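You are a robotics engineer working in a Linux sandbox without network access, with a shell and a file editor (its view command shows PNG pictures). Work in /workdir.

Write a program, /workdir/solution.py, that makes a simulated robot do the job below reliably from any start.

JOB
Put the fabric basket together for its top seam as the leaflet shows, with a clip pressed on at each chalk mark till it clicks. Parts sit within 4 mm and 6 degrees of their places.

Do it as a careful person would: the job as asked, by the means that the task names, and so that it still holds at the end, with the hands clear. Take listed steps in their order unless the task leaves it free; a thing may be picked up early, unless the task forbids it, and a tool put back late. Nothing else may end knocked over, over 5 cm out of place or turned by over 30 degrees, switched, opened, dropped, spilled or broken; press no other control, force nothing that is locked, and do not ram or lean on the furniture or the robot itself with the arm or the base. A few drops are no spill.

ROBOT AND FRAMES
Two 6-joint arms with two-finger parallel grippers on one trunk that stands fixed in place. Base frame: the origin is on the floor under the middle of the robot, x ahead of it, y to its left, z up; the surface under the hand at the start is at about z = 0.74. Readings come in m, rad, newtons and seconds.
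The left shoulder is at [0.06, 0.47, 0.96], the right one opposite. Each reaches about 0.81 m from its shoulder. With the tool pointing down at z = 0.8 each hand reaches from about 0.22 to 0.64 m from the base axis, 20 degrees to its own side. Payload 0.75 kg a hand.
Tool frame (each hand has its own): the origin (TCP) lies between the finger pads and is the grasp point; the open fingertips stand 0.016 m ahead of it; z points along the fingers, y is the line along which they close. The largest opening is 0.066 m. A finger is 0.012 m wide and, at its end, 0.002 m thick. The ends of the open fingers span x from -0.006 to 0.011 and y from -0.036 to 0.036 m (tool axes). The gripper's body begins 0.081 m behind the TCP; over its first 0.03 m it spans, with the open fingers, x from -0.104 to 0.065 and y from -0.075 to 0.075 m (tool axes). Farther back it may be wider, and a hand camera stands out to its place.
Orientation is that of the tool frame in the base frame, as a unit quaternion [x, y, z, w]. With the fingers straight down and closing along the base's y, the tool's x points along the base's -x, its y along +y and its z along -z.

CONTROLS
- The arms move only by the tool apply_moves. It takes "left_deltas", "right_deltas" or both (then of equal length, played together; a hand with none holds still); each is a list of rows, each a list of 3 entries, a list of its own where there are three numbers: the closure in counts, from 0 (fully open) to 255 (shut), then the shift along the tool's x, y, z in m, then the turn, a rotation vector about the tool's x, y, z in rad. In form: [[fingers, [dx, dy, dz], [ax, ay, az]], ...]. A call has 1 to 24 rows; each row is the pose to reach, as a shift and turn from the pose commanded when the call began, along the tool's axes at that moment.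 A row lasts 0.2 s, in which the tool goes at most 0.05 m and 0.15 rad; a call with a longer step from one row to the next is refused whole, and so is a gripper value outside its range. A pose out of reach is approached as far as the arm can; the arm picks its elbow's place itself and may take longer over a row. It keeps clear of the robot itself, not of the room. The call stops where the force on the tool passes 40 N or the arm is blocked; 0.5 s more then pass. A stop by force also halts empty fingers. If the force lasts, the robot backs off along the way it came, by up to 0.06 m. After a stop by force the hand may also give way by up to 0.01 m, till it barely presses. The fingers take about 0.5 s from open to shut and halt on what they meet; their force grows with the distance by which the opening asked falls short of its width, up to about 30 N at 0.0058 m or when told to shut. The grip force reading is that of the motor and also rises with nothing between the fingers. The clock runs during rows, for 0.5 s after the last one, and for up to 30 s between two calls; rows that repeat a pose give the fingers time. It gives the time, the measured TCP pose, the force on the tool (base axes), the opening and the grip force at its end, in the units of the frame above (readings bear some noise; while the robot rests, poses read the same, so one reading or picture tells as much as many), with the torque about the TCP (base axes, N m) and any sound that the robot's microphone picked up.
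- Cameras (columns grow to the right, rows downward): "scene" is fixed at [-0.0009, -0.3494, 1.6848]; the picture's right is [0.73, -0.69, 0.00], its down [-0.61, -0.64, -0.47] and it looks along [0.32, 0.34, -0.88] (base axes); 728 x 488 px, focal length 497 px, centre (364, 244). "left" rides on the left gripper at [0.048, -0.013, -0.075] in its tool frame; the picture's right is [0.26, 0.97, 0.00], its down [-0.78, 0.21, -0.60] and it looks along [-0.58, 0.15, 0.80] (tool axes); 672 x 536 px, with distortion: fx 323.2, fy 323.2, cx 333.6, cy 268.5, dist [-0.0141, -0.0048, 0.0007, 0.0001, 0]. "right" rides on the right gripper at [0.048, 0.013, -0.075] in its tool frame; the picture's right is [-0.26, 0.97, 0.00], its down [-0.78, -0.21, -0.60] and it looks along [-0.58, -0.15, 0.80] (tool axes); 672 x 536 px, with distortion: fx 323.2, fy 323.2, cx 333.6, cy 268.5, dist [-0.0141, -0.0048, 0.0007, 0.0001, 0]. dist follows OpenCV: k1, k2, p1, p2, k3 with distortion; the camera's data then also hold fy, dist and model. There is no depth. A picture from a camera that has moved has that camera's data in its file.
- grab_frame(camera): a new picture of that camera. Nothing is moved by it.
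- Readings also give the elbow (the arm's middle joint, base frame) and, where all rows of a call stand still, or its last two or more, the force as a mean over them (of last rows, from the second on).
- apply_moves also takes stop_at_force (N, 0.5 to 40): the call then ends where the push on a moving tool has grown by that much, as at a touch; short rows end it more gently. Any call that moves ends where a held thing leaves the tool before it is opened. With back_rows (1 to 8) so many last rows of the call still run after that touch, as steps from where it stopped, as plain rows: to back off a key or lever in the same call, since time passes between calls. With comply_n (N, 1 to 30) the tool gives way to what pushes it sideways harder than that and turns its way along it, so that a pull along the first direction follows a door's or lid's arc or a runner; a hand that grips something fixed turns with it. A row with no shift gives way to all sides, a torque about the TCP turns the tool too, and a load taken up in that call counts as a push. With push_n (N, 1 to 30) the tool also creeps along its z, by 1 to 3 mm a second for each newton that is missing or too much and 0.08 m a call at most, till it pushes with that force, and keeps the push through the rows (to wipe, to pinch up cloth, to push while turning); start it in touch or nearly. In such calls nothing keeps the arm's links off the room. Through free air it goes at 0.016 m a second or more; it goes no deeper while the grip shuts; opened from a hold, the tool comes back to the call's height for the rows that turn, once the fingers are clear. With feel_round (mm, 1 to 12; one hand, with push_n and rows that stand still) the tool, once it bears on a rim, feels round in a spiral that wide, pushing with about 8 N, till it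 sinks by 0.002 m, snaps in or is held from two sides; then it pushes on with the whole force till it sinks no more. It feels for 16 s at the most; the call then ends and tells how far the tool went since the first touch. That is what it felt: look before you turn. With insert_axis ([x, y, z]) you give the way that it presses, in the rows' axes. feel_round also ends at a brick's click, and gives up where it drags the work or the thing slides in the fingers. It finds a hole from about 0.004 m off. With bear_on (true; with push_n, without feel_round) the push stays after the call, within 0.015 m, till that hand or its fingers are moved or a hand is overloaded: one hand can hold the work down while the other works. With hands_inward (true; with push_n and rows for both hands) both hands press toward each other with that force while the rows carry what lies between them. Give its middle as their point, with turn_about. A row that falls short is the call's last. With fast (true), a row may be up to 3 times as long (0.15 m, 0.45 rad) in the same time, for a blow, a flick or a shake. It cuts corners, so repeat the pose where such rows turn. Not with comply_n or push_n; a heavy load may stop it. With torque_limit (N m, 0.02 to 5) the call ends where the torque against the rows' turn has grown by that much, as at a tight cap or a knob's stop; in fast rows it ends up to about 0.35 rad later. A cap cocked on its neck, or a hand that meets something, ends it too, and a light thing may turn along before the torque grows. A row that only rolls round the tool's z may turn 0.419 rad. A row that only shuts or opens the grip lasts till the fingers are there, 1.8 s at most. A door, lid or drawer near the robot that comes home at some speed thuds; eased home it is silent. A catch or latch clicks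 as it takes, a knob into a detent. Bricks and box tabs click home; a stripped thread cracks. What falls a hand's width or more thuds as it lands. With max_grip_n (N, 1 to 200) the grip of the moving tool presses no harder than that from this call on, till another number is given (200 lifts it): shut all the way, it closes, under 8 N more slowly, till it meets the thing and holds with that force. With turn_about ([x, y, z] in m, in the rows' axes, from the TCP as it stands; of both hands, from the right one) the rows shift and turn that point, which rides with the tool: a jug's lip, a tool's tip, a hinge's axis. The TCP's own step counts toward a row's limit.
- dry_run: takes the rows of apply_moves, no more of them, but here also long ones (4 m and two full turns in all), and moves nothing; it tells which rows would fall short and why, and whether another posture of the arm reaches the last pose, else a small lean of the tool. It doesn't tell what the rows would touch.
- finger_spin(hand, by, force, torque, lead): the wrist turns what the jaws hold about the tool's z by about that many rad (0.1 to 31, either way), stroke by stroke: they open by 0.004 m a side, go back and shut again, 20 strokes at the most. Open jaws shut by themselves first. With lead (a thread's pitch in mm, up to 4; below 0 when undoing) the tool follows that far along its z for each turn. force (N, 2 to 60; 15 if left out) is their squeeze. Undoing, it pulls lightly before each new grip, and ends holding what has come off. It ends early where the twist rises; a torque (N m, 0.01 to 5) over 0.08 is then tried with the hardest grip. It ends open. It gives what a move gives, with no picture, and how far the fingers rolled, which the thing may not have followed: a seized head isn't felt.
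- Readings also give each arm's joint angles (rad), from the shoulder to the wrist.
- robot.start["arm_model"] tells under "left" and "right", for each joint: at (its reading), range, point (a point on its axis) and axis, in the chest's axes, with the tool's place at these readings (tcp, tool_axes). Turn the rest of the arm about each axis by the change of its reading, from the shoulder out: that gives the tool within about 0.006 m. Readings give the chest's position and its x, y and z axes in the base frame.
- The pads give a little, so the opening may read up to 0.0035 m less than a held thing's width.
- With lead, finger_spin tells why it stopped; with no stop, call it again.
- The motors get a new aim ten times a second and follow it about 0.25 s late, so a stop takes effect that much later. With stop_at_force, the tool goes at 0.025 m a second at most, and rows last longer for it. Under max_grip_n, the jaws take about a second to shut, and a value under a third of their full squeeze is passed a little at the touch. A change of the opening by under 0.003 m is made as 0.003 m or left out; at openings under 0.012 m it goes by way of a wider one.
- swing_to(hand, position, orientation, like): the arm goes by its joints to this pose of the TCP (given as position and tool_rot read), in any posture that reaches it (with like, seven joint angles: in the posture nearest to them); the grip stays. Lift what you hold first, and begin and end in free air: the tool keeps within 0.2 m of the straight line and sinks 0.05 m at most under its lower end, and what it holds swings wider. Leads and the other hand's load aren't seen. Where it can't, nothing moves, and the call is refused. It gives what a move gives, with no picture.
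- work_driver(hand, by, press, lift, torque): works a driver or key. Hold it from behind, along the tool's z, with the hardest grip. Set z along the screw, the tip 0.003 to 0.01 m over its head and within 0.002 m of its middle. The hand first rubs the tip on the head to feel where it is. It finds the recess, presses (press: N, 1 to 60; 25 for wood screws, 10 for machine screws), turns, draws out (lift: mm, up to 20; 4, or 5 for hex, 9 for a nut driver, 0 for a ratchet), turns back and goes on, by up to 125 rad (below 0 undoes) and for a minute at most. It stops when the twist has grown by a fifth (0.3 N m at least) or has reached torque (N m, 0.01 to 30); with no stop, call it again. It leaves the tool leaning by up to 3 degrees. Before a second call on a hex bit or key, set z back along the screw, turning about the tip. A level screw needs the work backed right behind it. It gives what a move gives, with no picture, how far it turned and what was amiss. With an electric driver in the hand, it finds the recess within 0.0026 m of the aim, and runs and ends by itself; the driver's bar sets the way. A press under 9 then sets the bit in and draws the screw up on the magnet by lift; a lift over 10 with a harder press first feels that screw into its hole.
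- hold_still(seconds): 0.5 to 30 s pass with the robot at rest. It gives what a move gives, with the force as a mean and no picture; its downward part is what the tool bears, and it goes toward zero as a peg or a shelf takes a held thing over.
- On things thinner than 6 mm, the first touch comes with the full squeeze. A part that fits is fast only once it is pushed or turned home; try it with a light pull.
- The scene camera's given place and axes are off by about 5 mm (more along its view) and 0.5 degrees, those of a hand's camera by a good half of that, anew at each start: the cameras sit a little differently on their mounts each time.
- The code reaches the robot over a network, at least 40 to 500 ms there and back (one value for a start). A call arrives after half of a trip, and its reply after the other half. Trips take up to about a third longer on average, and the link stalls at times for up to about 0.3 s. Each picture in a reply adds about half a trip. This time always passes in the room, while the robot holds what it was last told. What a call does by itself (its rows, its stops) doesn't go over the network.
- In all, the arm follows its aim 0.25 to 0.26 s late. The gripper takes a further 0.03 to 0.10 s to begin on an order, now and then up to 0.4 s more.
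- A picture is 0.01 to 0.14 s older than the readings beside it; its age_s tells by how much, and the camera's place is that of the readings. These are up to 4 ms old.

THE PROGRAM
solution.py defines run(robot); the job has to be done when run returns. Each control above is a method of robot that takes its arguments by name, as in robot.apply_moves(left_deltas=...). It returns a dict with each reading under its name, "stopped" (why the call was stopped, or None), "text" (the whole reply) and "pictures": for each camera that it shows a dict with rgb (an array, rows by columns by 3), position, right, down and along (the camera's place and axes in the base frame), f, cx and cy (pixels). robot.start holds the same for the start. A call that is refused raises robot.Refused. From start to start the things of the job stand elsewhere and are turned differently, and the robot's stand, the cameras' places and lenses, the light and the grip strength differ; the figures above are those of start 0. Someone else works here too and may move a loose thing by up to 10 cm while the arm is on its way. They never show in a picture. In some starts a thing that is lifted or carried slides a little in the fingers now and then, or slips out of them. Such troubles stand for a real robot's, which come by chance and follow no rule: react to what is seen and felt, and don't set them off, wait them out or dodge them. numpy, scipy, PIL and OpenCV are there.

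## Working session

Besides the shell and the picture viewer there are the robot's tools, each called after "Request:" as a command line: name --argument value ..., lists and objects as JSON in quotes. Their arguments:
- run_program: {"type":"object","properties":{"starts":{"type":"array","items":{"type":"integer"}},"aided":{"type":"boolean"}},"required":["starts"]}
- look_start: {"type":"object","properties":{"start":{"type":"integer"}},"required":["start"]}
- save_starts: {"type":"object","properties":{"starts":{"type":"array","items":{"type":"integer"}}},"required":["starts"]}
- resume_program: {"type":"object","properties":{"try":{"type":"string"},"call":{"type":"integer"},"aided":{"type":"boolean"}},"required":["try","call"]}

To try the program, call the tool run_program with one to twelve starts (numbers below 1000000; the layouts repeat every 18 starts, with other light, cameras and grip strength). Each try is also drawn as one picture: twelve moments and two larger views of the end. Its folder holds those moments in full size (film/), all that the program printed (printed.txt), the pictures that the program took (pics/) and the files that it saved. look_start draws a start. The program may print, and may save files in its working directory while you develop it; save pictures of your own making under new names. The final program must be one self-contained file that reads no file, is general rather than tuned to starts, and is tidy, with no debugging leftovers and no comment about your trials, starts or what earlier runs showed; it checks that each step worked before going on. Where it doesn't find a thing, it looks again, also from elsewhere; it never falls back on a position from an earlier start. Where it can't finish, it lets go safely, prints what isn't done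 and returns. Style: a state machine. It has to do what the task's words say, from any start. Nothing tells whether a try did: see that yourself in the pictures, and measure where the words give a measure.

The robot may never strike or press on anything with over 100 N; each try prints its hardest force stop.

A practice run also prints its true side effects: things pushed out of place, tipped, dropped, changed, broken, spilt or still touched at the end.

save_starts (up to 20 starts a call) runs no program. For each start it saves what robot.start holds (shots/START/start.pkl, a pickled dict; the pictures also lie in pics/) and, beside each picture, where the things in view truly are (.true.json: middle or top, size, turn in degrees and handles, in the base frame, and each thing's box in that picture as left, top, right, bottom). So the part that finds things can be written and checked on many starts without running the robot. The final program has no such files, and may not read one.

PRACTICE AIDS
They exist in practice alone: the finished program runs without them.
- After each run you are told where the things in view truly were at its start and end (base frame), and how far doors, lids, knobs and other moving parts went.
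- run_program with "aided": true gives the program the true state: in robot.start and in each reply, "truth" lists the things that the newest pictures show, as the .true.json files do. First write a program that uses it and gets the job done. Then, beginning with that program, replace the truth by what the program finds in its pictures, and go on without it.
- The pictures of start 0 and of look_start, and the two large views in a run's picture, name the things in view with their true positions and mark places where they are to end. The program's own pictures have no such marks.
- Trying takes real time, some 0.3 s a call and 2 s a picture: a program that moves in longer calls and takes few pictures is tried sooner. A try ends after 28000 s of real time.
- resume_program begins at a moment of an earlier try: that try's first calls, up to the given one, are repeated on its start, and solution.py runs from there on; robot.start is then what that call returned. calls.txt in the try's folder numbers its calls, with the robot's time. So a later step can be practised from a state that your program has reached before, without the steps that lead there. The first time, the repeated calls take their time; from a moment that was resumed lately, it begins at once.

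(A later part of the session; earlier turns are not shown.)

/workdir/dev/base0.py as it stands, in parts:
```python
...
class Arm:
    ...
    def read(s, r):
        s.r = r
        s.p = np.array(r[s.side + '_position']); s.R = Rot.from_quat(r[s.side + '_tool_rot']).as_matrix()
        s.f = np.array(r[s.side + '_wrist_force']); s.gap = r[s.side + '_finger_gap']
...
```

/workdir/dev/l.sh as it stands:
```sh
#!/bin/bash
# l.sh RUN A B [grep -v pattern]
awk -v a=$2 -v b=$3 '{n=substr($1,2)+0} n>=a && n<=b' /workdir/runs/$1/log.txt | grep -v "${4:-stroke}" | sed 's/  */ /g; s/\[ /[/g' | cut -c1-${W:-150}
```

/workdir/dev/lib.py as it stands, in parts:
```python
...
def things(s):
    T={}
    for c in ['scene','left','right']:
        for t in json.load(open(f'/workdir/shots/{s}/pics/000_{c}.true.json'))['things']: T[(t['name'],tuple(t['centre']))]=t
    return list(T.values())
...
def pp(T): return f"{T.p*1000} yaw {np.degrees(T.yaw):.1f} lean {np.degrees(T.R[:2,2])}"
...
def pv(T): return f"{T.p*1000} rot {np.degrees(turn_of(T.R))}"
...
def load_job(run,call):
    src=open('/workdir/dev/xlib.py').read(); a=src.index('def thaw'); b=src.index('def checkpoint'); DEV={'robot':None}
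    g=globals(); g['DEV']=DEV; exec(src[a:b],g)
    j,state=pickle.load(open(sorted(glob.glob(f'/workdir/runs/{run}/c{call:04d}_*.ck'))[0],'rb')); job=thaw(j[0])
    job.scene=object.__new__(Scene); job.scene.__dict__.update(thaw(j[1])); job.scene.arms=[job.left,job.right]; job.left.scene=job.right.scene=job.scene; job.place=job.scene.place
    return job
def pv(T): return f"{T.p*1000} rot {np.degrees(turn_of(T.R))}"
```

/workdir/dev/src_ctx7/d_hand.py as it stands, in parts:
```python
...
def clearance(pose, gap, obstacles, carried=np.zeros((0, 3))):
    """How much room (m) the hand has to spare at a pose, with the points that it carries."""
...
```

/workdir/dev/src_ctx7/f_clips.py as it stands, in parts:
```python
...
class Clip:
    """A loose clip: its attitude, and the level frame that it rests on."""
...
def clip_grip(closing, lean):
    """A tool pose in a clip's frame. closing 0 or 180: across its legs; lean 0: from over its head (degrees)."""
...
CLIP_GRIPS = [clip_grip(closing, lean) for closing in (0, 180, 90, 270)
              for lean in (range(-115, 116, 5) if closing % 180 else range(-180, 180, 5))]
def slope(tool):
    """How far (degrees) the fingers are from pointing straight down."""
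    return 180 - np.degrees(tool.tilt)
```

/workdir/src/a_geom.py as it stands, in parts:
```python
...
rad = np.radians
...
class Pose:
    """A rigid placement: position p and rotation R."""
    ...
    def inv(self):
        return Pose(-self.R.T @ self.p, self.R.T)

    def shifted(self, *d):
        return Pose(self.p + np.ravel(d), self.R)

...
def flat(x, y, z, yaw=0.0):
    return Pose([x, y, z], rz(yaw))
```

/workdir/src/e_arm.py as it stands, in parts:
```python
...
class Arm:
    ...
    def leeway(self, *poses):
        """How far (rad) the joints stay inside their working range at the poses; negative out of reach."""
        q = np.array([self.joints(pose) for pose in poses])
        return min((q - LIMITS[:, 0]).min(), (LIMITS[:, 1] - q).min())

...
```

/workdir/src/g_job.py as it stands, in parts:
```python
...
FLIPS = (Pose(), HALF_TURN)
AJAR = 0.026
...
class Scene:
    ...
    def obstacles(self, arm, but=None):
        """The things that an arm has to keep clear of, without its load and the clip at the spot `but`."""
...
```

```bash
cd /workdir; cat > dev/t56.py <<'E'
exec(open('/workdir/dev/lib.py').read())
job=load_job('030_start17',604); arm=job.right; sc=job.scene
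print(len(sc.seats),[pv(s) for s in sc.seats], pp(job.place['shell']), pp(job.place['rack']))
ob=sc.obstacles(arm)
for hold in (arm.held.inv(), clip_grip(0,0), clip_grip(180,0), clip_grip(0,10), clip_grip(0,-10),clip_grip(0,20),clip_grip(0,-20)):
    print(pv(hold), slope(hold))
    for f in FLIPS:
        tool=job.place['shell']*sc.seats[0]*f*hold
        print('   ',arm.leeway(tool,tool.shifted(0,0,0.045)), clearance(tool,AJAR,ob), [round(clearance(tool,AJAR,[o])*1000,1) for o in ob])
E
python3 dev/t56.py; W=170 dev/l.sh 030_start17 720 860 'stroke\|match' | head -70
```

```text
1 ['[63.  65.5 81. ] rot [0. 0. 0.]'] [ 453.45 -512.83  740.03] yaw 1.5 lean [-0.05 -0.27] [ 454.65 -248.22  739.99] yaw 0.9 lean [0. 0.]
[ 5.    0.26 41.89] rot [  -0.16 -176.61    1.28] 3.4883796417507824
    0.6269295575159888 -0.006153050456459547 [24.0, 24.0, 24.0, 24.0, np.float64(9.5), np.float64(-6.2), 24.0, 24.0, 24.0, 24.0, 24.0, 24.0, 24.0, 24.0, 24.0]
    -0.10867635747365778 0.0030592598915071094 [24.0, 24.0, 24.0, 24.0, np.float64(9.7), np.float64(3.1), 24.0, 24.0, 24.0, 24.0, 24.0, 24.0, 24.0, np.float64(23.4), 24.0]
[ 3.   0.  41.5] rot [  0. 180.   0.] 0.0
    0.6687816034979068 -0.0018700980392156903 [24.0, 24.0, 24.0, 24.0, np.float64(9.4), np.float64(-1.9), 24.0, 24.0, 24.0, 24.0, 24.0, 24.0, 24.0, 24.0, 24.0]
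    -0.09552927464456262 -0.0013995098039215788 [24.0, 24.0, 24.0, 24.0, np.float64(9.4), np.float64(-1.4), 24.0, 24.0, 24.0, 24.0, 24.0, 24.0, 24.0, 24.0, 24.0]
[-3.   0.  41.5] rot [180.  -0.   0.] 0.0
    -0.09552927464456262 -0.0013995098039215788 [24.0, 24.0, 24.0, 24.0, np.float64(9.4), np.float64(-1.4), 24.0, 24.0, 24.0, 24.0, 24.0, 24.0, 24.0, 24.0, 24.0]
    0.6687816034979068 -0.0018700980392156903 [24.0, 24.0, 24.0, 24.0, np.float64(9.4), np.float64(-1.9), 24.0, 24.0, 24.0, 24.0, 24.0, 24.0, 24.0, 24.0, 24.0]
[ 5.73  0.   40.74] rot [  -0. -170.   -0.] 10.000000000000028
    0.5470715266001039 -0.005758369750050114 [24.0, 24.0, 24.0, 24.0, np.float64(8.8), np.float64(-5.8), 24.0, 24.0, 24.0, 24.0, 24.0, 24.0, 24.0, 24.0, 24.0]
    -0.09039991016923032 0.008658123917570464 [24.0, 24.0, 24.0, 24.0, np.float64(8.8), np.float64(8.7), 24.0, 24.0, 24.0, 24.0, 24.0, 24.0, 24.0, np.float64(21.7), 24.0]
[ 0.18  0.   41.78] rot [  0. 170.   0.] 10.000000000000028
    0.5795438039998551 0.008194684974976423 [24.0, 24.0, 24.0, 24.0, np.float64(8.8), np.float64(8.2), 24.0, 24.0, 24.0, 24.0, 24.0, 24.0, 24.0, np.float64(22.9), 24.0]
    -0.09807767321426475 -0.004715632129213827 [24.0, 24.0, 24.0, 24.0, np.float64(8.8), np.float64(-4.7), 24.0, 24.0, 24.0, 24.0, 24.0, 24.0, 24.0, 24.0, 24.0]
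[ 8.29  0.   39.51] rot [  -0. -160.   -0.] 19.99999999999997
    0.3622676099386608 -0.005778920761251544 [24.0, 24.0, 24.0, 24.0, np.float64(8.2), np.float64(-5.8), 24.0, 24.0, 24.0, 24.0, 24.0, 24.0, 24.0, 24.0, 24.0]
    -0.08167118051002697 0.006290013730057874 [24.0, 24.0, 24.0, 24.0, np.float64(8.2), np.float64(18.1), np.float64(6.3), 24.0, 24.0, 24.0, 24.0, 24.0, 24.0, np.float64(17.4), 24.0]
[-2.65  0.   41.56] rot [  0. 160.   0.] 19.99999999999997
    0.31685737080009985 0.008219726420275958 [24.0, 24.0, 24.0, 24.0, np.float64(8.2), np.float64(18.1), 24.0, 24.0, 24.0, 24.0, 24.0, 24.0, 24.0, np.float64(19.0), 24.0]
    -0.09900910877883051 -0.005336712469117062 [24.0, 24.0, 24.0, 24.0, np.float64(8.2), np.float64(-5.3), 24.0, 24.0, 24.0, 24.0, 24.0, 24.0, 24.0, 24.0, 24.0]
[724] clip upright [403.72 -64.53 740. ] yaw 7.5 lean [0. 0.] 0.86
[724] grip [3. 0. 41.5] rot [0. 180. 0.] 0 0
[727] before [403.72 -63.03 740. ] yaw 7.5 lean [0. 0.] 0.84
[729] grasp [3. 0. 41.5] rot [0. 180. 0.] [-0.01 -0.92 -1.04] rot [-0.12 0.14 -0.19] 0.011
[730] STATE carry_clip t=1424
[731] in hand 0.87 48 [1.36 -0.1 2.73] rot [-0.45 -3.83 0.03]
[731] STATE rest_clip t=1424
[731] rest [401.72 -64.03 739.99] yaw -90.0 lean [0. 0.] 4
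[733] in hand 0.87 43 [1.22 -0.13 0.51] rot [-0.39 -3.96 -0.08]
[735] down [-1.14 0.2 3.04] [-1.9 -3.7 9.1]
[737] STATE take_clip t=1436
[742] clip upright [400.22 -63.03 740. ] yaw 88.5 lean [0. 0.] 0.86
[742] grip [3. -0. 41.5] rot [0. 180. 0.] 0 0
[745] before [400.72 -59.03 740. ] yaw 88.5 lean [0. 0.] 0.82
[747] grasp [3. -0. 41.5] rot [0. 180. 0.] [0.06 0.28 -0.43] rot [0.1 -0.13 -0.15] 0.011
[748] STATE carry_clip t=1458
[749] in hand 0.83 31 [2.08 -0.48 0.93] rot [-0.01 -11.73 0.09]
[749] STATE rest_clip t=1458
[749] rest [401.72 -64.03 739.99] yaw -165.0 lean [0. 0.] 12
[751] in hand 0.85 42 [-1.73 0.16 0.34] rot [-0.18 4.68 0.03]
[753] down [-0.58 0.25 1.64] [-1.6 -0.7 4.8]
[755] STATE take_clip t=1471
[761] clip upright [405.72 -63.53 740. ] yaw 7.5 lean [0. 0.] 0.87
[761] grip [3. 0. 41.5] rot [0. 180. 0.] 0 0
[764] before [406.22 -61.53 740. ] yaw 7.5 lean [0. 0.] 0.86
[768] grasp [3. 0. 41.5] rot [0. 180. 0.] [-1.32 -1.16 -0.64] rot [0.26 -0.04 -0.06] 0.011
[769] STATE carry_clip t=1502
[770] in hand 0.88 37 [2.58 0.26 0.65] rot [0.11 -3.8 -0.03]
[770] STATE rest_clip t=1502
[770] rest [401.72 -64.03 739.99] yaw -165.0 lean [0. 0.] 4
[773] in hand 0.85 39 [0.82 0.08 1.59] rot [0.16 -3.49 0.06]
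[775] down [-0.41 0.26 2.59] [-2.5 -2.8 6.9]
[777] STATE take_clip t=1517
[783] clip upright [404.72 -64.03 740. ] yaw 9.0 lean [0. 0.] 0.88
[783] grip [3. 0. 41.5] rot [0. 180. 0.] 0 0
[786] before [406.22 -63.03 740. ] yaw 9.0 lean [0. 0.] 0.87
[789] grasp [3. 0. 41.5] rot [0. 180. 0.] [-0.19 -0.08 -1.27] rot [0.08 -0.21 0.05] 0.011
[790] STATE carry_clip t=1545
[791] in hand 0.87 55 [-0.05 -0.51 -0.1 ] rot [-0.8 -0.15 -0.13]
[791] STATE press_clip t=1545
[793] in hand 0.87 52 [-0.6 0.18 1.44] rot [0. -0.22 0.06]
[793] basket 0.75 66 [0.97 -0.17 0.11] rot [0.2 0. 0.04]
[793] miss [-5.54 -0.85 42.41] rot [0.06 0.19 -0.22]
[797] in hand 0.86 55 [0.04 0.07 -0.12] rot [-0.03 -0.24 0.01]
[797] basket 0.82 54 [-0.07 -0.02 0.44] rot [0.28 -0.1 -0.17]
[797] miss [0.55 0.83 22.86] rot [-0.02 -0.19 0.01]
[798] sink [0.22 0.29 1. ] [-0.96 -1.37 0.28] [1.2 0. 2.5]
[799] down [0.79 0.38 2.68] [-2.2 0.1 7.6]
[800] ## None snap
[800] press 14 [0.43 0.23 1.54] [1.3 1.1 18.6] snap
[803] STATE finish t=1567
[805] TRUE basket shell [0.449, -0.526, 0.79] 0.0 0 [0.74, 0.84]
[805] TRUE binding clip [0.47, -0.46, 0.838] 0.0 0 [0.821, 0.854]
[805] TRUE binding clip [0.512, -0.59, 0.838] 180.0 0 [0.821, 0.854]
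[805] TRUE binding clip [0.47, -0.591, 0.838] 180.0 0 [0.821, 0.854]
[805] TRUE binding clip [0.386, -0.591, 0.838] -180.0 0 [0.821, 0.854]
[805] TRUE binding clip [0.428, -0.461, 0.838] 180.0 0 [0.821, 0.854]
[805] TRUE binding clip [0.386, -0.461, 0.838] 0.0 0 [0.821, 0.854]
[805] TRUE binding clip [0.512, -0.46, 0.86] 0.0 0 [0.843, 0.876]
```

```bash
cd /workdir; ls runs/030_start6/*.ck | tail -32 | xargs -n1 basename | tr '\n' ' '; echo; ls runs/030_start13/*.ck | tail -40 | xargs -n1 basename | tr '\n' ' '; echo; W=140 dev/l.sh 030_start13 320 520 'stroke\|match\|in hand\|basket\|miss\|sink\|down\|press' | head -70
```

```text
c0371_press_clip.ck c0382_take_clip.ck c0394_carry_clip.ck c0395_press_clip.ck c0405_take_clip.ck c0418_carry_clip.ck c0419_press_clip.ck c0431_take_clip.ck c0436_recover.ck c0437_take_clip.ck c0449_carry_clip.ck c0450_press_clip.ck c0470_take_clip.ck c0484_carry_clip.ck c0485_press_clip.ck c0498_recover.ck c0499_press_clip.ck c0501_recover.ck c0502_find_basket.ck c0505_recover.ck c0506_take_clip.ck c0508_recover.ck c0509_take_clip.ck c0513_recover.ck c0514_take_clip.ck c0518_recover.ck c0519_take_clip.ck c0521_recover.ck c0522_take_clip.ck c0526_recover.ck c0527_take_clip.ck c0531_recover.ck 
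c0340_take_clip.ck c0345_recover.ck c0347_take_clip.ck c0360_carry_clip.ck c0361_press_clip.ck c0372_take_clip.ck c0384_carry_clip.ck c0385_press_clip.ck c0401_take_clip.ck c0406_recover.ck c0407_take_clip.ck c0419_carry_clip.ck c0420_press_clip.ck c0432_take_clip.ck c0445_carry_clip.ck c0446_press_clip.ck c0460_take_clip.ck c0474_carry_clip.ck c0475_press_clip.ck c0492_take_clip.ck c0504_carry_clip.ck c0505_press_clip.ck c0516_take_clip.ck c0522_recover.ck c0523_take_clip.ck c0527_recover.ck c0528_take_clip.ck c0532_recover.ck c0533_take_clip.ck c0538_recover.ck c0539_take_clip.ck c0543_recover.ck c0544_take_clip.ck c0548_recover.ck c0549_take_clip.ck c0554_recover.ck c0555_take_clip.ck c0559_recover.ck c0560_take_clip.ck c0564_recover.ck 
[320] gap 0.78 178 [-0.25 -0. 0. ]
[325] gap 0.77 102 [0.25 -0.25 -0. ]
[325] STATE lower_sheet t=690
[328] gap 0.79 109 [0.25 0. 0. ]
[332] STATE check_sheet t=705
[334] check 0.84 84 [0.34 -0.61 3.7 ] rot [-2.21 0.87 -0.08]
[334] TRUE long stiffener [0.474, -0.58, 0.79] 177.0 1 [0.744, 0.836]
[334] TRUE short stiffener [0.387, -0.51, 0.773] -93.0 0 [0.744, 0.802]
[334] TRUE long stiffener [0.481, -0.449, 0.79] -3.0 1 [0.744, 0.836]
[334] TRUE short stiffener [0.567, -0.519, 0.773] -93.0 0 [0.744, 0.802]
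[334] STATE take_clip t=708
[334] STATE find_clips t=708
[336] locate rack 0 0.97 300 [445.76 -240.52 739.47] yaw 2.2 lean [0.43 0.14]
[338] spots [[314.0, -227.0], [403.0, -277.0], [314.0, -111.0], [358.0, -119.0], [425.0, -183.0]]
[340] spots [[314.0, -227.0], [403.0, -277.0], [314.0, -111.0], [358.0, -119.0], [425.0, -183.0], [282.0, -300.0], [313.0, -354.0], [345.0, 
[340] STATE take_clip t=718
[345] clip on its side [346.53 -429.65 740. ] yaw -121.5 lean [0. -0.] 0.91
[345] SETBACK in take_clip: there is no room to take this clip
[345] STATE recover t=731
[347] STATE take_clip t=736
[352] clip upright [312.22 -355.59 748. ] yaw 16.5 lean [0. 0.] 0.88
[352] grip [3. 0. 41.5] rot [0. 180. 0.] 0 0
[355] before [312.22 -355.09 748. ] yaw 16.5 lean [0. 0.] 0.84
[359] grasp [3. 0. 41.5] rot [0. 180. 0.] [-0.53 0.71 -2.23] rot [-0.02 0.41 0.05] 0.0111
[360] STATE carry_clip t=762
[369] ## None snap
[372] STATE take_clip t=783
[377] clip upright [399.26 -274.52 753. ] yaw 91.5 lean [0. 0.] 0.92
[377] grip [3. 0. 41.5] rot [0. 180. 0.] 0 0
[380] before [398.76 -272.02 753. ] yaw 91.5 lean [0. 0.] 0.85
[383] grasp [3. 0. 41.5] rot [0. 180. 0.] [0.71 -0.85 -1.59] rot [-0.22 0.05 0.22] 0.0111
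[384] STATE carry_clip t=808
[398] ## None snap
[401] STATE take_clip t=841
[406] clip on a leg [280.15 -300.44 740. ] yaw -84.0 lean [0. 0.] 0.94
[406] SETBACK in take_clip: there is no room to take this clip
[406] STATE recover t=853
[407] STATE take_clip t=868
[411] clip upright [313.51 -229.62 748. ] yaw 33.0 lean [0. 0.] 0.91
[411] grip [3. 0. 41.5] rot [0. 180. 0.] 0 0
[414] before [312.51 -227.62 748. ] yaw 33.0 lean [0. 0.] 0.84
[418] grasp [3. 0. 41.5] rot [0. 180. 0.] [0.43 0.57 0.02] rot [0.17 0.13 -0.09] 0.0111
[419] STATE carry_clip t=895
[429] ## None snap
[432] STATE take_clip t=919
[437] clip upright [422.42 -186.45 748. ] yaw 105.0 lean [0. 0.] 0.93
[437] grip [3. 0. 41.5] rot [0. 180. 0.] 0 0
[440] before [422.42 -183.45 748. ] yaw 105.0 lean [0. 0.] 0.85
[444] grasp [3. 0. 41.5] rot [0. 180. 0.] [0.85 0.26 -1.34] rot [-0.16 -0.18 -0.23] 0.0111
[445] STATE carry_clip t=946
[457] ## None snap
[460] STATE take_clip t=984
[466] clip upright [356.88 -122.68 748. ] yaw 142.5 lean [0. 0.] 0.91
[466] grip [3. 0. 41.5] rot [0. 180. 0.] 0 0
[469] before [355.88 -120.68 748. ] yaw 142.5 lean [0. 0.] 0.89
[473] grasp [3. 0. 41.5] rot [0. 180. 0.] [-0.61 0.6 -1.71] rot [0.03 0.09 0.09] 0.0111
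[474] STATE carry_clip t=1018
[489] ## None snap
[492] STATE take_clip t=1054
[497] clip upright [312.64 -116.06 748. ] yaw 40.5 lean [0. 0.] 0.92
[497] grip [3. 0. 41.5] rot [0. 180. 0.] 0 0
[500] before [311.14 -113.56 748. ] yaw 40.5 lean [0. 0.] 0.89
[503] grasp [3. 0. 41.5] rot [0. 180. 0.] [0.63 -0.82 -0.13] rot [0.22 0.05 -0.29] 0.0111
[504] STATE carry_clip t=1079
[513] ## None snap
[516] STATE take_clip t=1099
```

```bash
cd /workdir; python3 - <<'E'
exec(open('/workdir/dev/lib.py').read())
for s in range(18):
    T=things(s); rack=[t for t in T if 'rack' in t['name'] or 'board' in t['name'] or 'stand' in t['name']]
    if s==0: print({t['name'] for t in T})
    r=rack[0] if rack else None
    R=flat(r['centre'][0],r['centre'][1],0,rad(r['yaw'])) if r else Pose()
    out=[]
    for t in T:
        if 'clip' in t['name']:
            p=np.array(t['centre'])-[r['centre'][0],r['centre'][1],0]
            if t['tilt']>5 or abs(p[0]+0.108)>0.006 and abs(p[0]+0.048)>0.006: out.append((int(p[0]*1000),int(p[1]*1000),int(t['foot_top_z'][0]*1000-740),int(t['foot_top_z'][1]*1000-740),t['tilt'],int(t['yaw'])))
    print(s,r['centre'][:2],r['yaw'],sum('clip' in t['name'] for t in T),out)
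E
```

```text
{'basket handle', 'basket shell', 'striped lining', 'short stiffener', 'base pad', 'long stiffener', 'binding clip'}Traceback (most recent call last):
  File "<stdin>", line 10, in <module>
TypeError: 'NoneType' object is not subscriptable
```

```bash
cd /workdir; ls shots | tr '\n' ' '; python3 - <<'E'
exec(open('/workdir/dev/lib.py').read())
for s in range(18):
    T=things(s); H=[t for t in T if 'handle' in t['name']]
    r=np.mean([t['centre'] for t in H],0)-[0.012,0,0]
    out=[]
    C={}
    for t in T:
        if 'clip' in t['name']:
            p=np.array(t['centre'])-[r[0],r[1],0]
            out.append((int(p[0]*1000),int(p[1]*1000),round(t['foot_top_z'][0]*1000-740),round(t['foot_top_z'][1]*1000-740),t['tilt'],int(t['yaw'])))
    print(s,np.round(r[:2],3),len(H),len(out),[o for o in out if o[4]>4 or o[2]!=13], 'on rail',sum(o[4]<=4 and o[2]==13 for o in out))
E
```

```text
0 1 10 11 12 13 14 15 16 17 2 3 4 5 6 7 8 9 0 [ 0.41 -0.21] 2 7 [(-81, 222, -2, 19, 99, -173), (-71, 52, 8, 41, 0, 87), (-39, -144, 8, 41, 0, 47), (-161, 120, 0, 33, 0, -21), (-156, -13, 0, 33, 0, 94), (-127, -34, 8, 41, 0, -5)] on rail 1
1 [ 0.41 -0.21] 2 7 [(-15, 124, 8, 41, 0, 34), (-20, -104, 8, 41, 0, 15), (-68, 83, 8, 41, 0, -26), (-89, 0, 8, 41, 0, -76)] on rail 3
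2 [ 0.46 -0.26] 2 7 [(-76, 117, 8, 41, 0, -95), (-81, -100, 8, 41, 0, 151), (-134, 133, 8, 41, 0, 158), (-137, 32, 8, 41, 0, -168), (-164, -33, -2, 19, 99, -92)] on rail 2
3 [ 0.41 -0.21] 2 7 [(26, 170, 0, 14, 90, -86), (-30, 46, 8, 41, 0, 92), (-13, -95, 8, 41, 0, -20), (-110, 195, 0, 14, 90, 164), (-81, 13, 8, 41, 0, 14), (-127, -3, 8, 41, 0, -127)] on rail 1
4 [ 0.51 -0.21] 2 7 [(-46, 132, 8, 41, 0, -126), (-68, -60, 8, 41, 0, -6), (-174, 136, 0, 33, 0, -166), (-88, 60, 8, 41, 0, 92), (-131, 11, 8, 41, 0, -93)] on rail 2
5 [ 0.51 -0.21] 2 7 [(-88, 168, -2, 19, 99, -8), (-92, 51, 8, 41, 0, 161), (-106, -135, 8, 41, 0, 162), (-163, 165, 0, 33, 0, -108), (-167, 27, 0, 33, 0, 92), (-127, 4, 8, 41, 0, -1)] on rail 1
6 [ 0.51 -0.21] 2 7 [(3, 166, 0, 33, 0, -77), (-27, 77, 8, 41, 0, -98), (-71, -100, 8, 41, 0, 20), (-77, 191, -1, 18, 96, 3), (-163, 38, -2, 19, 99, -60), (-141, -9, 8, 41, 0, 135)] on rail 1
7 [ 0.41 -0.21] 2 7 [(-68, 50, 8, 41, 0, -159), (-79, -135, 8, 41, 0, -47), (-129, 5, 8, 41, 0, 118)] on rail 4
8 [ 0.41 -0.21] 2 7 [(-27, 142, 8, 41, 0, 139), (-63, 36, 8, 41, 0, 75), (-13, -132, 8, 41, 0, 18), (-158, 133, 0, 33, 0, -175), (-125, 70, 8, 41, 0, -35), (-125, -90, 8, 41, 0, -69)] on rail 1
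9 [ 0.46 -0.26] 2 7 [(-13, 98, 8, 41, 0, 172), (-66, 7, 8, 41, 0, -162), (-62, -98, 8, 41, 0, -43), (-165, 98, 0, 33, 0, -22), (-157, -13, 0, 33, 0, 156), (-88, -59, 8, 41, 0, -168)] on rail 1
10 [ 0.46 -0.21] 2 7 [(-13, 105, 8, 41, 0, -166), (-23, 55, 8, 41, 0, 112), (-61, -134, 8, 41, 0, 13), (-112, 138, 8, 41, 0, 3), (-172, 61, 0, 33, 0, 101), (-165, -66, 0, 33, 0, -72)] on rail 1
11 [ 0.41 -0.21] 2 7 [(-13, 158, 0, 33, 0, -82), (-72, 3, 8, 41, 0, 109), (-92, -65, 8, 41, 0, -136), (-138, 166, 0, 33, 0, 0), (-124, 35, 8, 41, 0, 117), (-128, -26, 8, 41, 0, 10)] on rail 1
12 [ 0.41 -0.21] 2 7 [(36, 135, 8, 41, 0, -93), (-20, -125, 8, 41, 0, -76), (-184, 191, -2, 19, 99, -137), (-124, 55, 8, 41, 0, -50), (-81, -6, 8, 41, 0, 61)] on rail 2
13 [ 0.46 -0.26] 2 7 [(-84, 124, 8, 41, 0, 142), (-20, 57, 8, 41, 0, -77), (-107, -183, 0, 14, 90, -76), (-128, 133, 8, 41, 0, -141), (-131, 18, 8, 41, 0, 32), (-168, -51, -2, 19, 99, -86)] on rail 1
14 [ 0.46 -0.26] 2 7 [(-64, 95, 8, 41, 0, 85), (35, -88, 8, 41, 0, 76), (-131, 33, 8, 41, 0, 145), (-164, -43, -2, 19, 99, 81)] on rail 3
15 [ 0.41 -0.21] 2 7 [(-60, 179, 0, 33, 180, 130), (-64, 70, 8, 41, 0, 77), (-14, -83, 8, 41, 0, -153), (-168, 148, 0, 33, 0, 3), (-170, 75, 0, 33, 0, 114), (-124, 26, 8, 41, 0, -125)] on rail 1
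16 [ 0.46 -0.26] 2 7 [(-25, 81, 8, 41, 0, 59), (-77, 18, 8, 41, 0, 93), (-152, 223, -2, 19, 99, -170), (-132, 1, 8, 41, 0, 151), (-140, -66, 8, 41, 0, 172)] on rail 2
17 [ 0.46 -0.26] 2 7 [(-33, 170, 0, 33, 0, -5), (-124, 139, 8, 41, 0, -142), (-66, 99, 8, 41, 0, 41), (-170, -3, 0, 14, 90, 120)] on rail 3
```

```bash
cd /workdir; cat > dev/t57.py <<'E'
exec(open('/workdir/dev/lib.py').read())
import time
for run,call,att,base in (('030_start13',401,'on a leg',flat(.28015,-.30044,.74,rad(-84))),('030_start13',340,'on its side',flat(.34653,-.42965,.74,rad(-121.5))),('030_start6',431,'on a leg',flat(.3376,-.1688,.74,rad(-58.5))),('030_start6',509,'on a leg',flat(.4162,-.0121,.74,rad(-162)))):
    job=load_job(run,call); arm=job.right; sc=job.scene
    clip=Clip(att,base); spot=min(sc.spots,key=lambda p:np.linalg.norm(p-clip.middle))
    print(run,call,att,spot*1000,clip.middle*1000,pp(job.place['shell']),np.round(np.array(sc.spots)[:,:2]*1000).tolist())
    ob=sc.obstacles(arm,spot)
    for i,g in enumerate(CLIP_GRIPS):
        t=clip.pose*g
        if abs(t.R[2,1])<0.2 and slope(t)<56 and i%2==0:
            cl=[clearance(t,AJAR,[o])*1000 for o in ob]
            print('  ',i,round(slope(g)),round(slope(t)),f'lee {arm.leeway(t,t.shifted(0,0,0.03)):.2f} table {clearance(t,AJAR,[])*1000:.1f} clear {min(cl):.1f} by',np.argmin(cl))
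E
python3 dev/t57.py | cut -c1-230
```

```text
030_start13 401 on a leg [ 281.65 -299.94  761.  ] [ 280.37 -300.42  748.48] [ 477.4  -494.14  740.93] yaw -0.9 lean [0.09 0.11] [[282.0, -300.0], [314.0, -227.0], [425.0, -183.0], [358.0, -119.0], [314.0, -111.0], [347.0, -430.0]
   176 45 54 lee -0.21 table -0.7 clear -40.6 by 2
   178 55 44 lee -0.26 table 1.3 clear -43.7 by 2
   180 65 34 lee -0.22 table 1.9 clear -36.3 by 2
   182 75 24 lee 0.01 table 2.6 clear -22.4 by 2
   184 85 14 lee -0.06 table 3.5 clear -8.8 by 2
   186 95 4 lee 0.09 table 4.5 clear 4.5 by 0
   188 105 6 lee 0.30 table 4.3 clear 4.3 by 0
   190 115 16 lee 0.50 table 3.3 clear 3.3 by 0
   192 110 11 lee 0.16 table 3.8 clear 3.8 by 0
   194 100 1 lee 0.18 table 4.8 clear 4.8 by 0
   196 90 9 lee -0.01 table 4.0 clear -9.9 by 2
   198 80 19 lee -0.06 table 3.0 clear -32.7 by 2
   200 70 29 lee -0.14 table 2.2 clear -50.2 by 2
   202 60 39 lee -0.26 table 1.6 clear -53.4 by 2
   204 50 49 lee -0.24 table -14.0 clear -53.0 by 2
030_start13 340 on its side [ 344.53 -424.15  761.  ] [ 346.53 -429.65  747.  ] [ 477.3  -492.71  739.99] yaw -0.5 lean [-0.1   0.21] [[345.0, -424.0], [313.0, -354.0], [403.0, -277.0], [282.0, -300.0], [314.0, -227.0], [425.0, -1
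   8 140 50 lee 0.16 table 0.6 clear -9.9 by 0
   10 130 40 lee 0.19 table 1.1 clear -8.9 by 11
   12 120 30 lee 0.25 table 1.8 clear -10.3 by 11
   14 110 20 lee 0.33 table 2.6 clear -9.2 by 11
   16 100 10 lee 0.38 table 3.5 clear -9.4 by 11
   18 90 0 lee 0.20 table 4.5 clear -8.7 by 11
   20 80 10 lee 0.08 table 3.5 clear -9.9 by 11
   22 70 20 lee 0.08 table 2.6 clear -9.8 by 11
   24 60 30 lee 0.21 table 1.8 clear -8.7 by 11
   26 50 40 lee 0.40 table 1.1 clear -8.4 by 13
   28 40 50 lee 0.45 table -16.9 clear -16.9 by 0
   116 40 50 lee -0.14 table 0.6 clear -8.9 by 11
   118 50 40 lee 0.05 table 1.1 clear -10.2 by 11
   120 60 30 lee 0.21 table 1.8 clear -9.5 by 11
   122 70 20 lee 0.08 table 2.6 clear -9.2 by 11
   124 80 10 lee 0.08 table 3.5 clear -8.3 by 13
   126 90 0 lee 0.21 table 4.5 clear -9.0 by 11
   128 100 10 lee 0.38 table 3.5 clear -8.9 by 13
   130 110 20 lee 0.57 table 2.6 clear -9.9 by 11
   132 120 30 lee 0.58 table 1.8 clear -9.3 by 11
   134 130 40 lee 0.48 table 1.1 clear -18.0 by 5
   136 140 50 lee 0.37 table -16.9 clear -17.2 by 5
030_start6 431 on a leg [ 343.09 -160.29  761.  ] [ 337.79 -168.68  748.48] [ 434.1  -462.67  740.58] yaw 2.4 lean [-0.06 -0.01] [[343.0, -160.0], [479.0, -122.0], [503.0, -33.0], [414.0, -14.0]]
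   176 45 54 lee -0.69 table -0.7 clear -15.4 by 2
   178 55 44 lee -0.62 table 1.3 clear 1.3 by 0
   180 65 34 lee -0.32 table 1.9 clear 1.9 by 0
   182 75 24 lee -0.12 table 2.6 clear 2.6 by 0
   184 85 14 lee 0.09 table 3.5 clear 3.5 by 0
   186 95 4 lee 0.33 table 4.5 clear 4.5 by 0
   188 105 6 lee 0.56 table 4.3 clear 4.3 by 0
   190 115 16 lee 0.45 table 3.3 clear 3.3 by 0
   192 110 11 lee 0.02 table 3.8 clear 3.8 by 0
   194 100 1 lee 0.07 table 4.8 clear 4.8 by 0
   196 90 9 lee 0.18 table 4.0 clear 4.0 by 0
   198 80 19 lee -0.05 table 3.0 clear -3.2 by 2
   200 70 29 lee -0.11 table 2.2 clear -19.4 by 2
   202 60 39 lee -0.54 table 1.6 clear -34.6 by 2
   204 50 49 lee -0.67 table -14.0 clear -32.2 by 2
030_start6 509 on a leg [414.15 -14.13 761.  ] [416.27 -12.31 748.48] [ 434.94 -463.15  740.21] yaw 2.0 lean [0.02 0.05] [[414.0, -14.0], [338.0, -169.0], [339.0, -535.0]]
   176 45 54 lee -0.35 table -0.7 clear -0.7 by 0
   178 55 44 lee -0.35 table 1.3 clear 1.3 by 0
   180 65 34 lee -0.35 table 1.9 clear 1.9 by 0
   182 75 24 lee -0.35 table 2.6 clear 2.6 by 0
   184 85 14 lee -0.35 table 3.5 clear 3.5 by 0
   186 95 4 lee 0.00 table 4.5 clear 4.5 by 0
   188 105 6 lee 0.12 table 4.3 clear 4.3 by 0
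   190 115 16 lee 0.19 table 3.3 clear 3.3 by 0
   192 110 11 lee 0.15 table 3.8 clear 3.8 by 0
   194 100 1 lee 0.05 table 4.8 clear 4.8 by 0
   196 90 9 lee -0.35 table 4.0 clear 4.0 by 0
   198 80 19 lee -0.35 table 3.0 clear 3.0 by 0
   200 70 29 lee -0.35 table 2.2 clear 2.2 by 0
   202 60 39 lee -0.35 table 1.6 clear 1.6 by 0
   204 50 49 lee -0.35 table -14.0 clear -14.0 by 0
```

```bash
cd /workdir; grep -h " basket 0\.[0-6]" runs/030_*/log.txt | wc -l; grep " basket 0\.[0-6]" runs/030_*/log.txt | sed 's/  */ /g' | cut -c6-120 | head -40; python3 dev/mont.py -c 2 -s 0.6 runs/030_start4/d0458_basket.jpg runs/030_start4/d0480_basket.jpg
```

```text
15
030_start13/log.txt:[38] basket 0.20 20 [-0.86 -3.79 0.09] rot [ 0.05 -0.02 0.51]
030_start4/log.txt:[183] basket 0.58 134 [-0.98 -1.01 -0.68] rot [ 0.33 -0.2 0.24]
030_start4/log.txt:[304] basket 0.64 73 [-2.51 0.01 0.23] rot [0.05 0.17 0.16]
030_start4/log.txt:[308] basket 0.69 59 [-0. -0.03 0.67] rot [ 0.03 -0.07 0.06]
030_start4/log.txt:[430] basket 0.66 76 [ 0.88 0.46 -1.03] rot [ 0.17 -0.03 -0.02]
030_start4/log.txt:[458] basket 0.53 35 [-0.6 -0.49 -1.3 ] rot [ 0.01 -0.02 0.15]
030_start4/log.txt:[480] basket 0.50 50 [ 0.36 0.24 -2.08] rot [-0.1 -0.1 -0.71]
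030_start4/log.txt:[485] basket 0.64 74 [-0.54 1.02 -0.81] rot [ 0.15 -0.08 0.1 ]
030_start4/log.txt:[489] basket 0.69 50 [-0.11 -0.2 -0.45] rot [ 0.09 -0.04 -0.02]
030_start4/log.txt:[493] basket 0.67 47 [ 0.43 -0.43 0.12] rot [-0. -0.01 -0. ]
030_start4/log.txt:[495] basket 0.64 49 [-0.72 0.64 -0.41] rot [ 0.1 -0.01 -0.25]
030_start6/log.txt:[60] basket 0.68 67 [ 4.01 -4.82 0.11] rot [-0.1 -0.23 -0.43]
030_start6/log.txt:[62] basket 0.65 64 [ 3.68 -5.31 -0.02] rot [ 0.02 -0.36 -0.59]
030_start6/log.txt:[501] basket 0.16 18 [-4.5 -6.41 0.1 ] rot [ 0.03 -0.01 0.13]
030_start9/log.txt:[54] basket 0.00 0 [0. 0. 0.] rot [0. 0. 0.]
```

View /workdir/v/a.png

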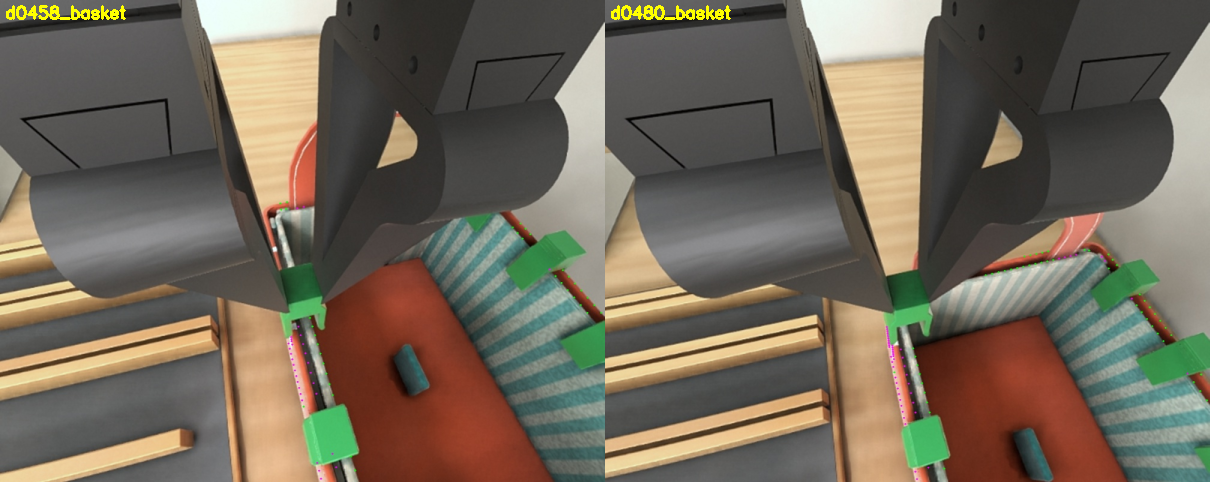

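```bash
cd /workdir; python3 dev/mont.py -c 2 -s 1.6 --crop 400,430,640,804 runs/030_start4/d0458_basket.jpg runs/030_start4/d0480_basket.jpg;  W=140 dev/l.sh 030_start4 456 500 'stroke\|match' | grep -v "TRUE b\|STATE\|before\|grip\|grasp" | head -40
```

```text
[458] in hand 0.87 54 [-0.01 0.07 -0.05] rot [0.22 0. 0.06]
[458] basket 0.53 35 [-0.6 -0.49 -1.3 ] rot [0.01 -0.02 0.15]
[458] miss [0.3 -0.04 22.32] rot [0.28 -0.09 -0.05]
[459] sink [-0.51 0.37 0.15] [-1.03 -1.72 -2.51] [0.8 -0.6 2.7]
[460] down [0.43 0.4 3.15] [0.4 -0.3 11.1]
[461] ## None snap
[461] press 14 [0.33 0.8 1.85] [1.4 -0.3 22.5] snap
[469] clip upright [332.05 -75.53 740. ] yaw 10.5 lean [0. 0.] 0.91
[477] in hand 0.85 54 [0.48 -0.62 0.08] rot [-0.78 -0.05 -0.05]
[480] in hand 0.87 55 [-0.11 0.01 -0.56] rot [-0.53 -0.07 0.14]
[480] basket 0.50 50 [0.36 0.24 -2.08] rot [-0.1 -0.1 -0.71]
[480] SETBACK in press_clip: the basket is not where it was
[483] locate shell 0 0.89 136 [455.08 -470.71 739.26] yaw -0.5 lean [0.02 -0.02]
[485] in hand 0.87 62 [0.15 -0.22 0.11] rot [-0.76 -0.15 0.2 ]
[485] basket 0.64 74 [-0.54 1.02 -0.81] rot [0.15 -0.08 0.1 ]
[485] miss [-2.08 -0.06 42.66] rot [-0.65 -0.17 0.23]
[489] in hand 0.87 49 [-1.03 -0.02 0.65] rot [-0.41 3.3 0.23]
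[489] basket 0.69 50 [-0.11 -0.2 -0.45] rot [0.09 -0.04 -0.02]
[489] miss [-0.82 0.62 22.33] rot [-0.31 3.2 0.05]
[493] in hand 0.88 50 [0.46 -0.05 0.39] rot [-0.23 -0.85 0.12]
[493] basket 0.67 47 [0.43 -0.43 0.12] rot [-0. -0.01 -0. ]
[493] miss [1.15 1. 22.62] rot [-0.01 -1.06 0.19]
[495] in hand 0.88 56 [0.3 -0.04 0.12] rot [0.17 -0.73 0.05]
[495] basket 0.64 49 [-0.72 0.64 -0.41] rot [0.1 -0.01 -0.25]
[495] miss [0.02 -0.13 23.63] rot [0.02 -0.63 0.4 ]
[496] sink [-0.16 0.36 -0.74] [3.89 0.87 -0.35] [1.8 -0.3 2.3]
[497] down [0.09 0.07 2.66] [-0.4 -0.7 7.3]
[498] ## None snap
[498] press 14 [0.18 -0.12 0.97] [-4.5 0. 18.5] snap
```

View /workdir/v/a.png

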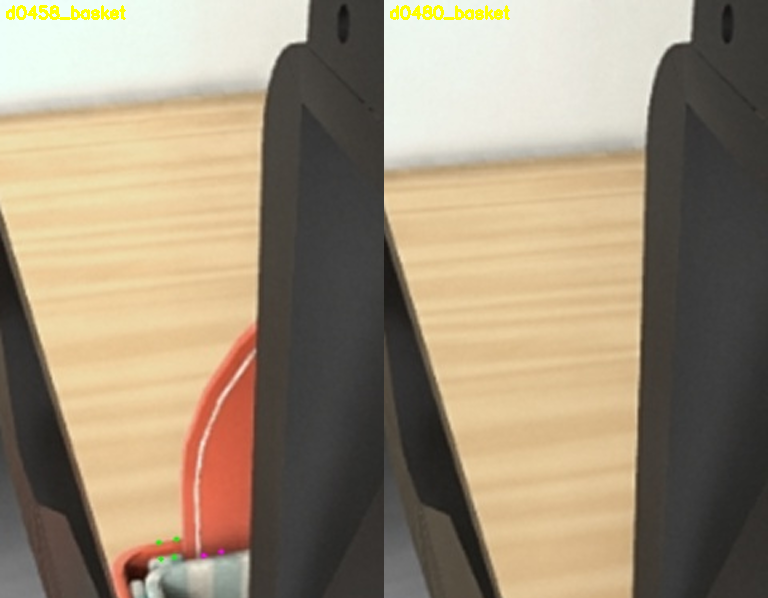

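```bash
cd /workdir; python3 dev/mont.py -c 2 -s 1.7 --crop 420,0,600,330 runs/030_start4/d0458_basket.jpg runs/030_start4/d0480_basket.jpg
```

```text
(no output)
```

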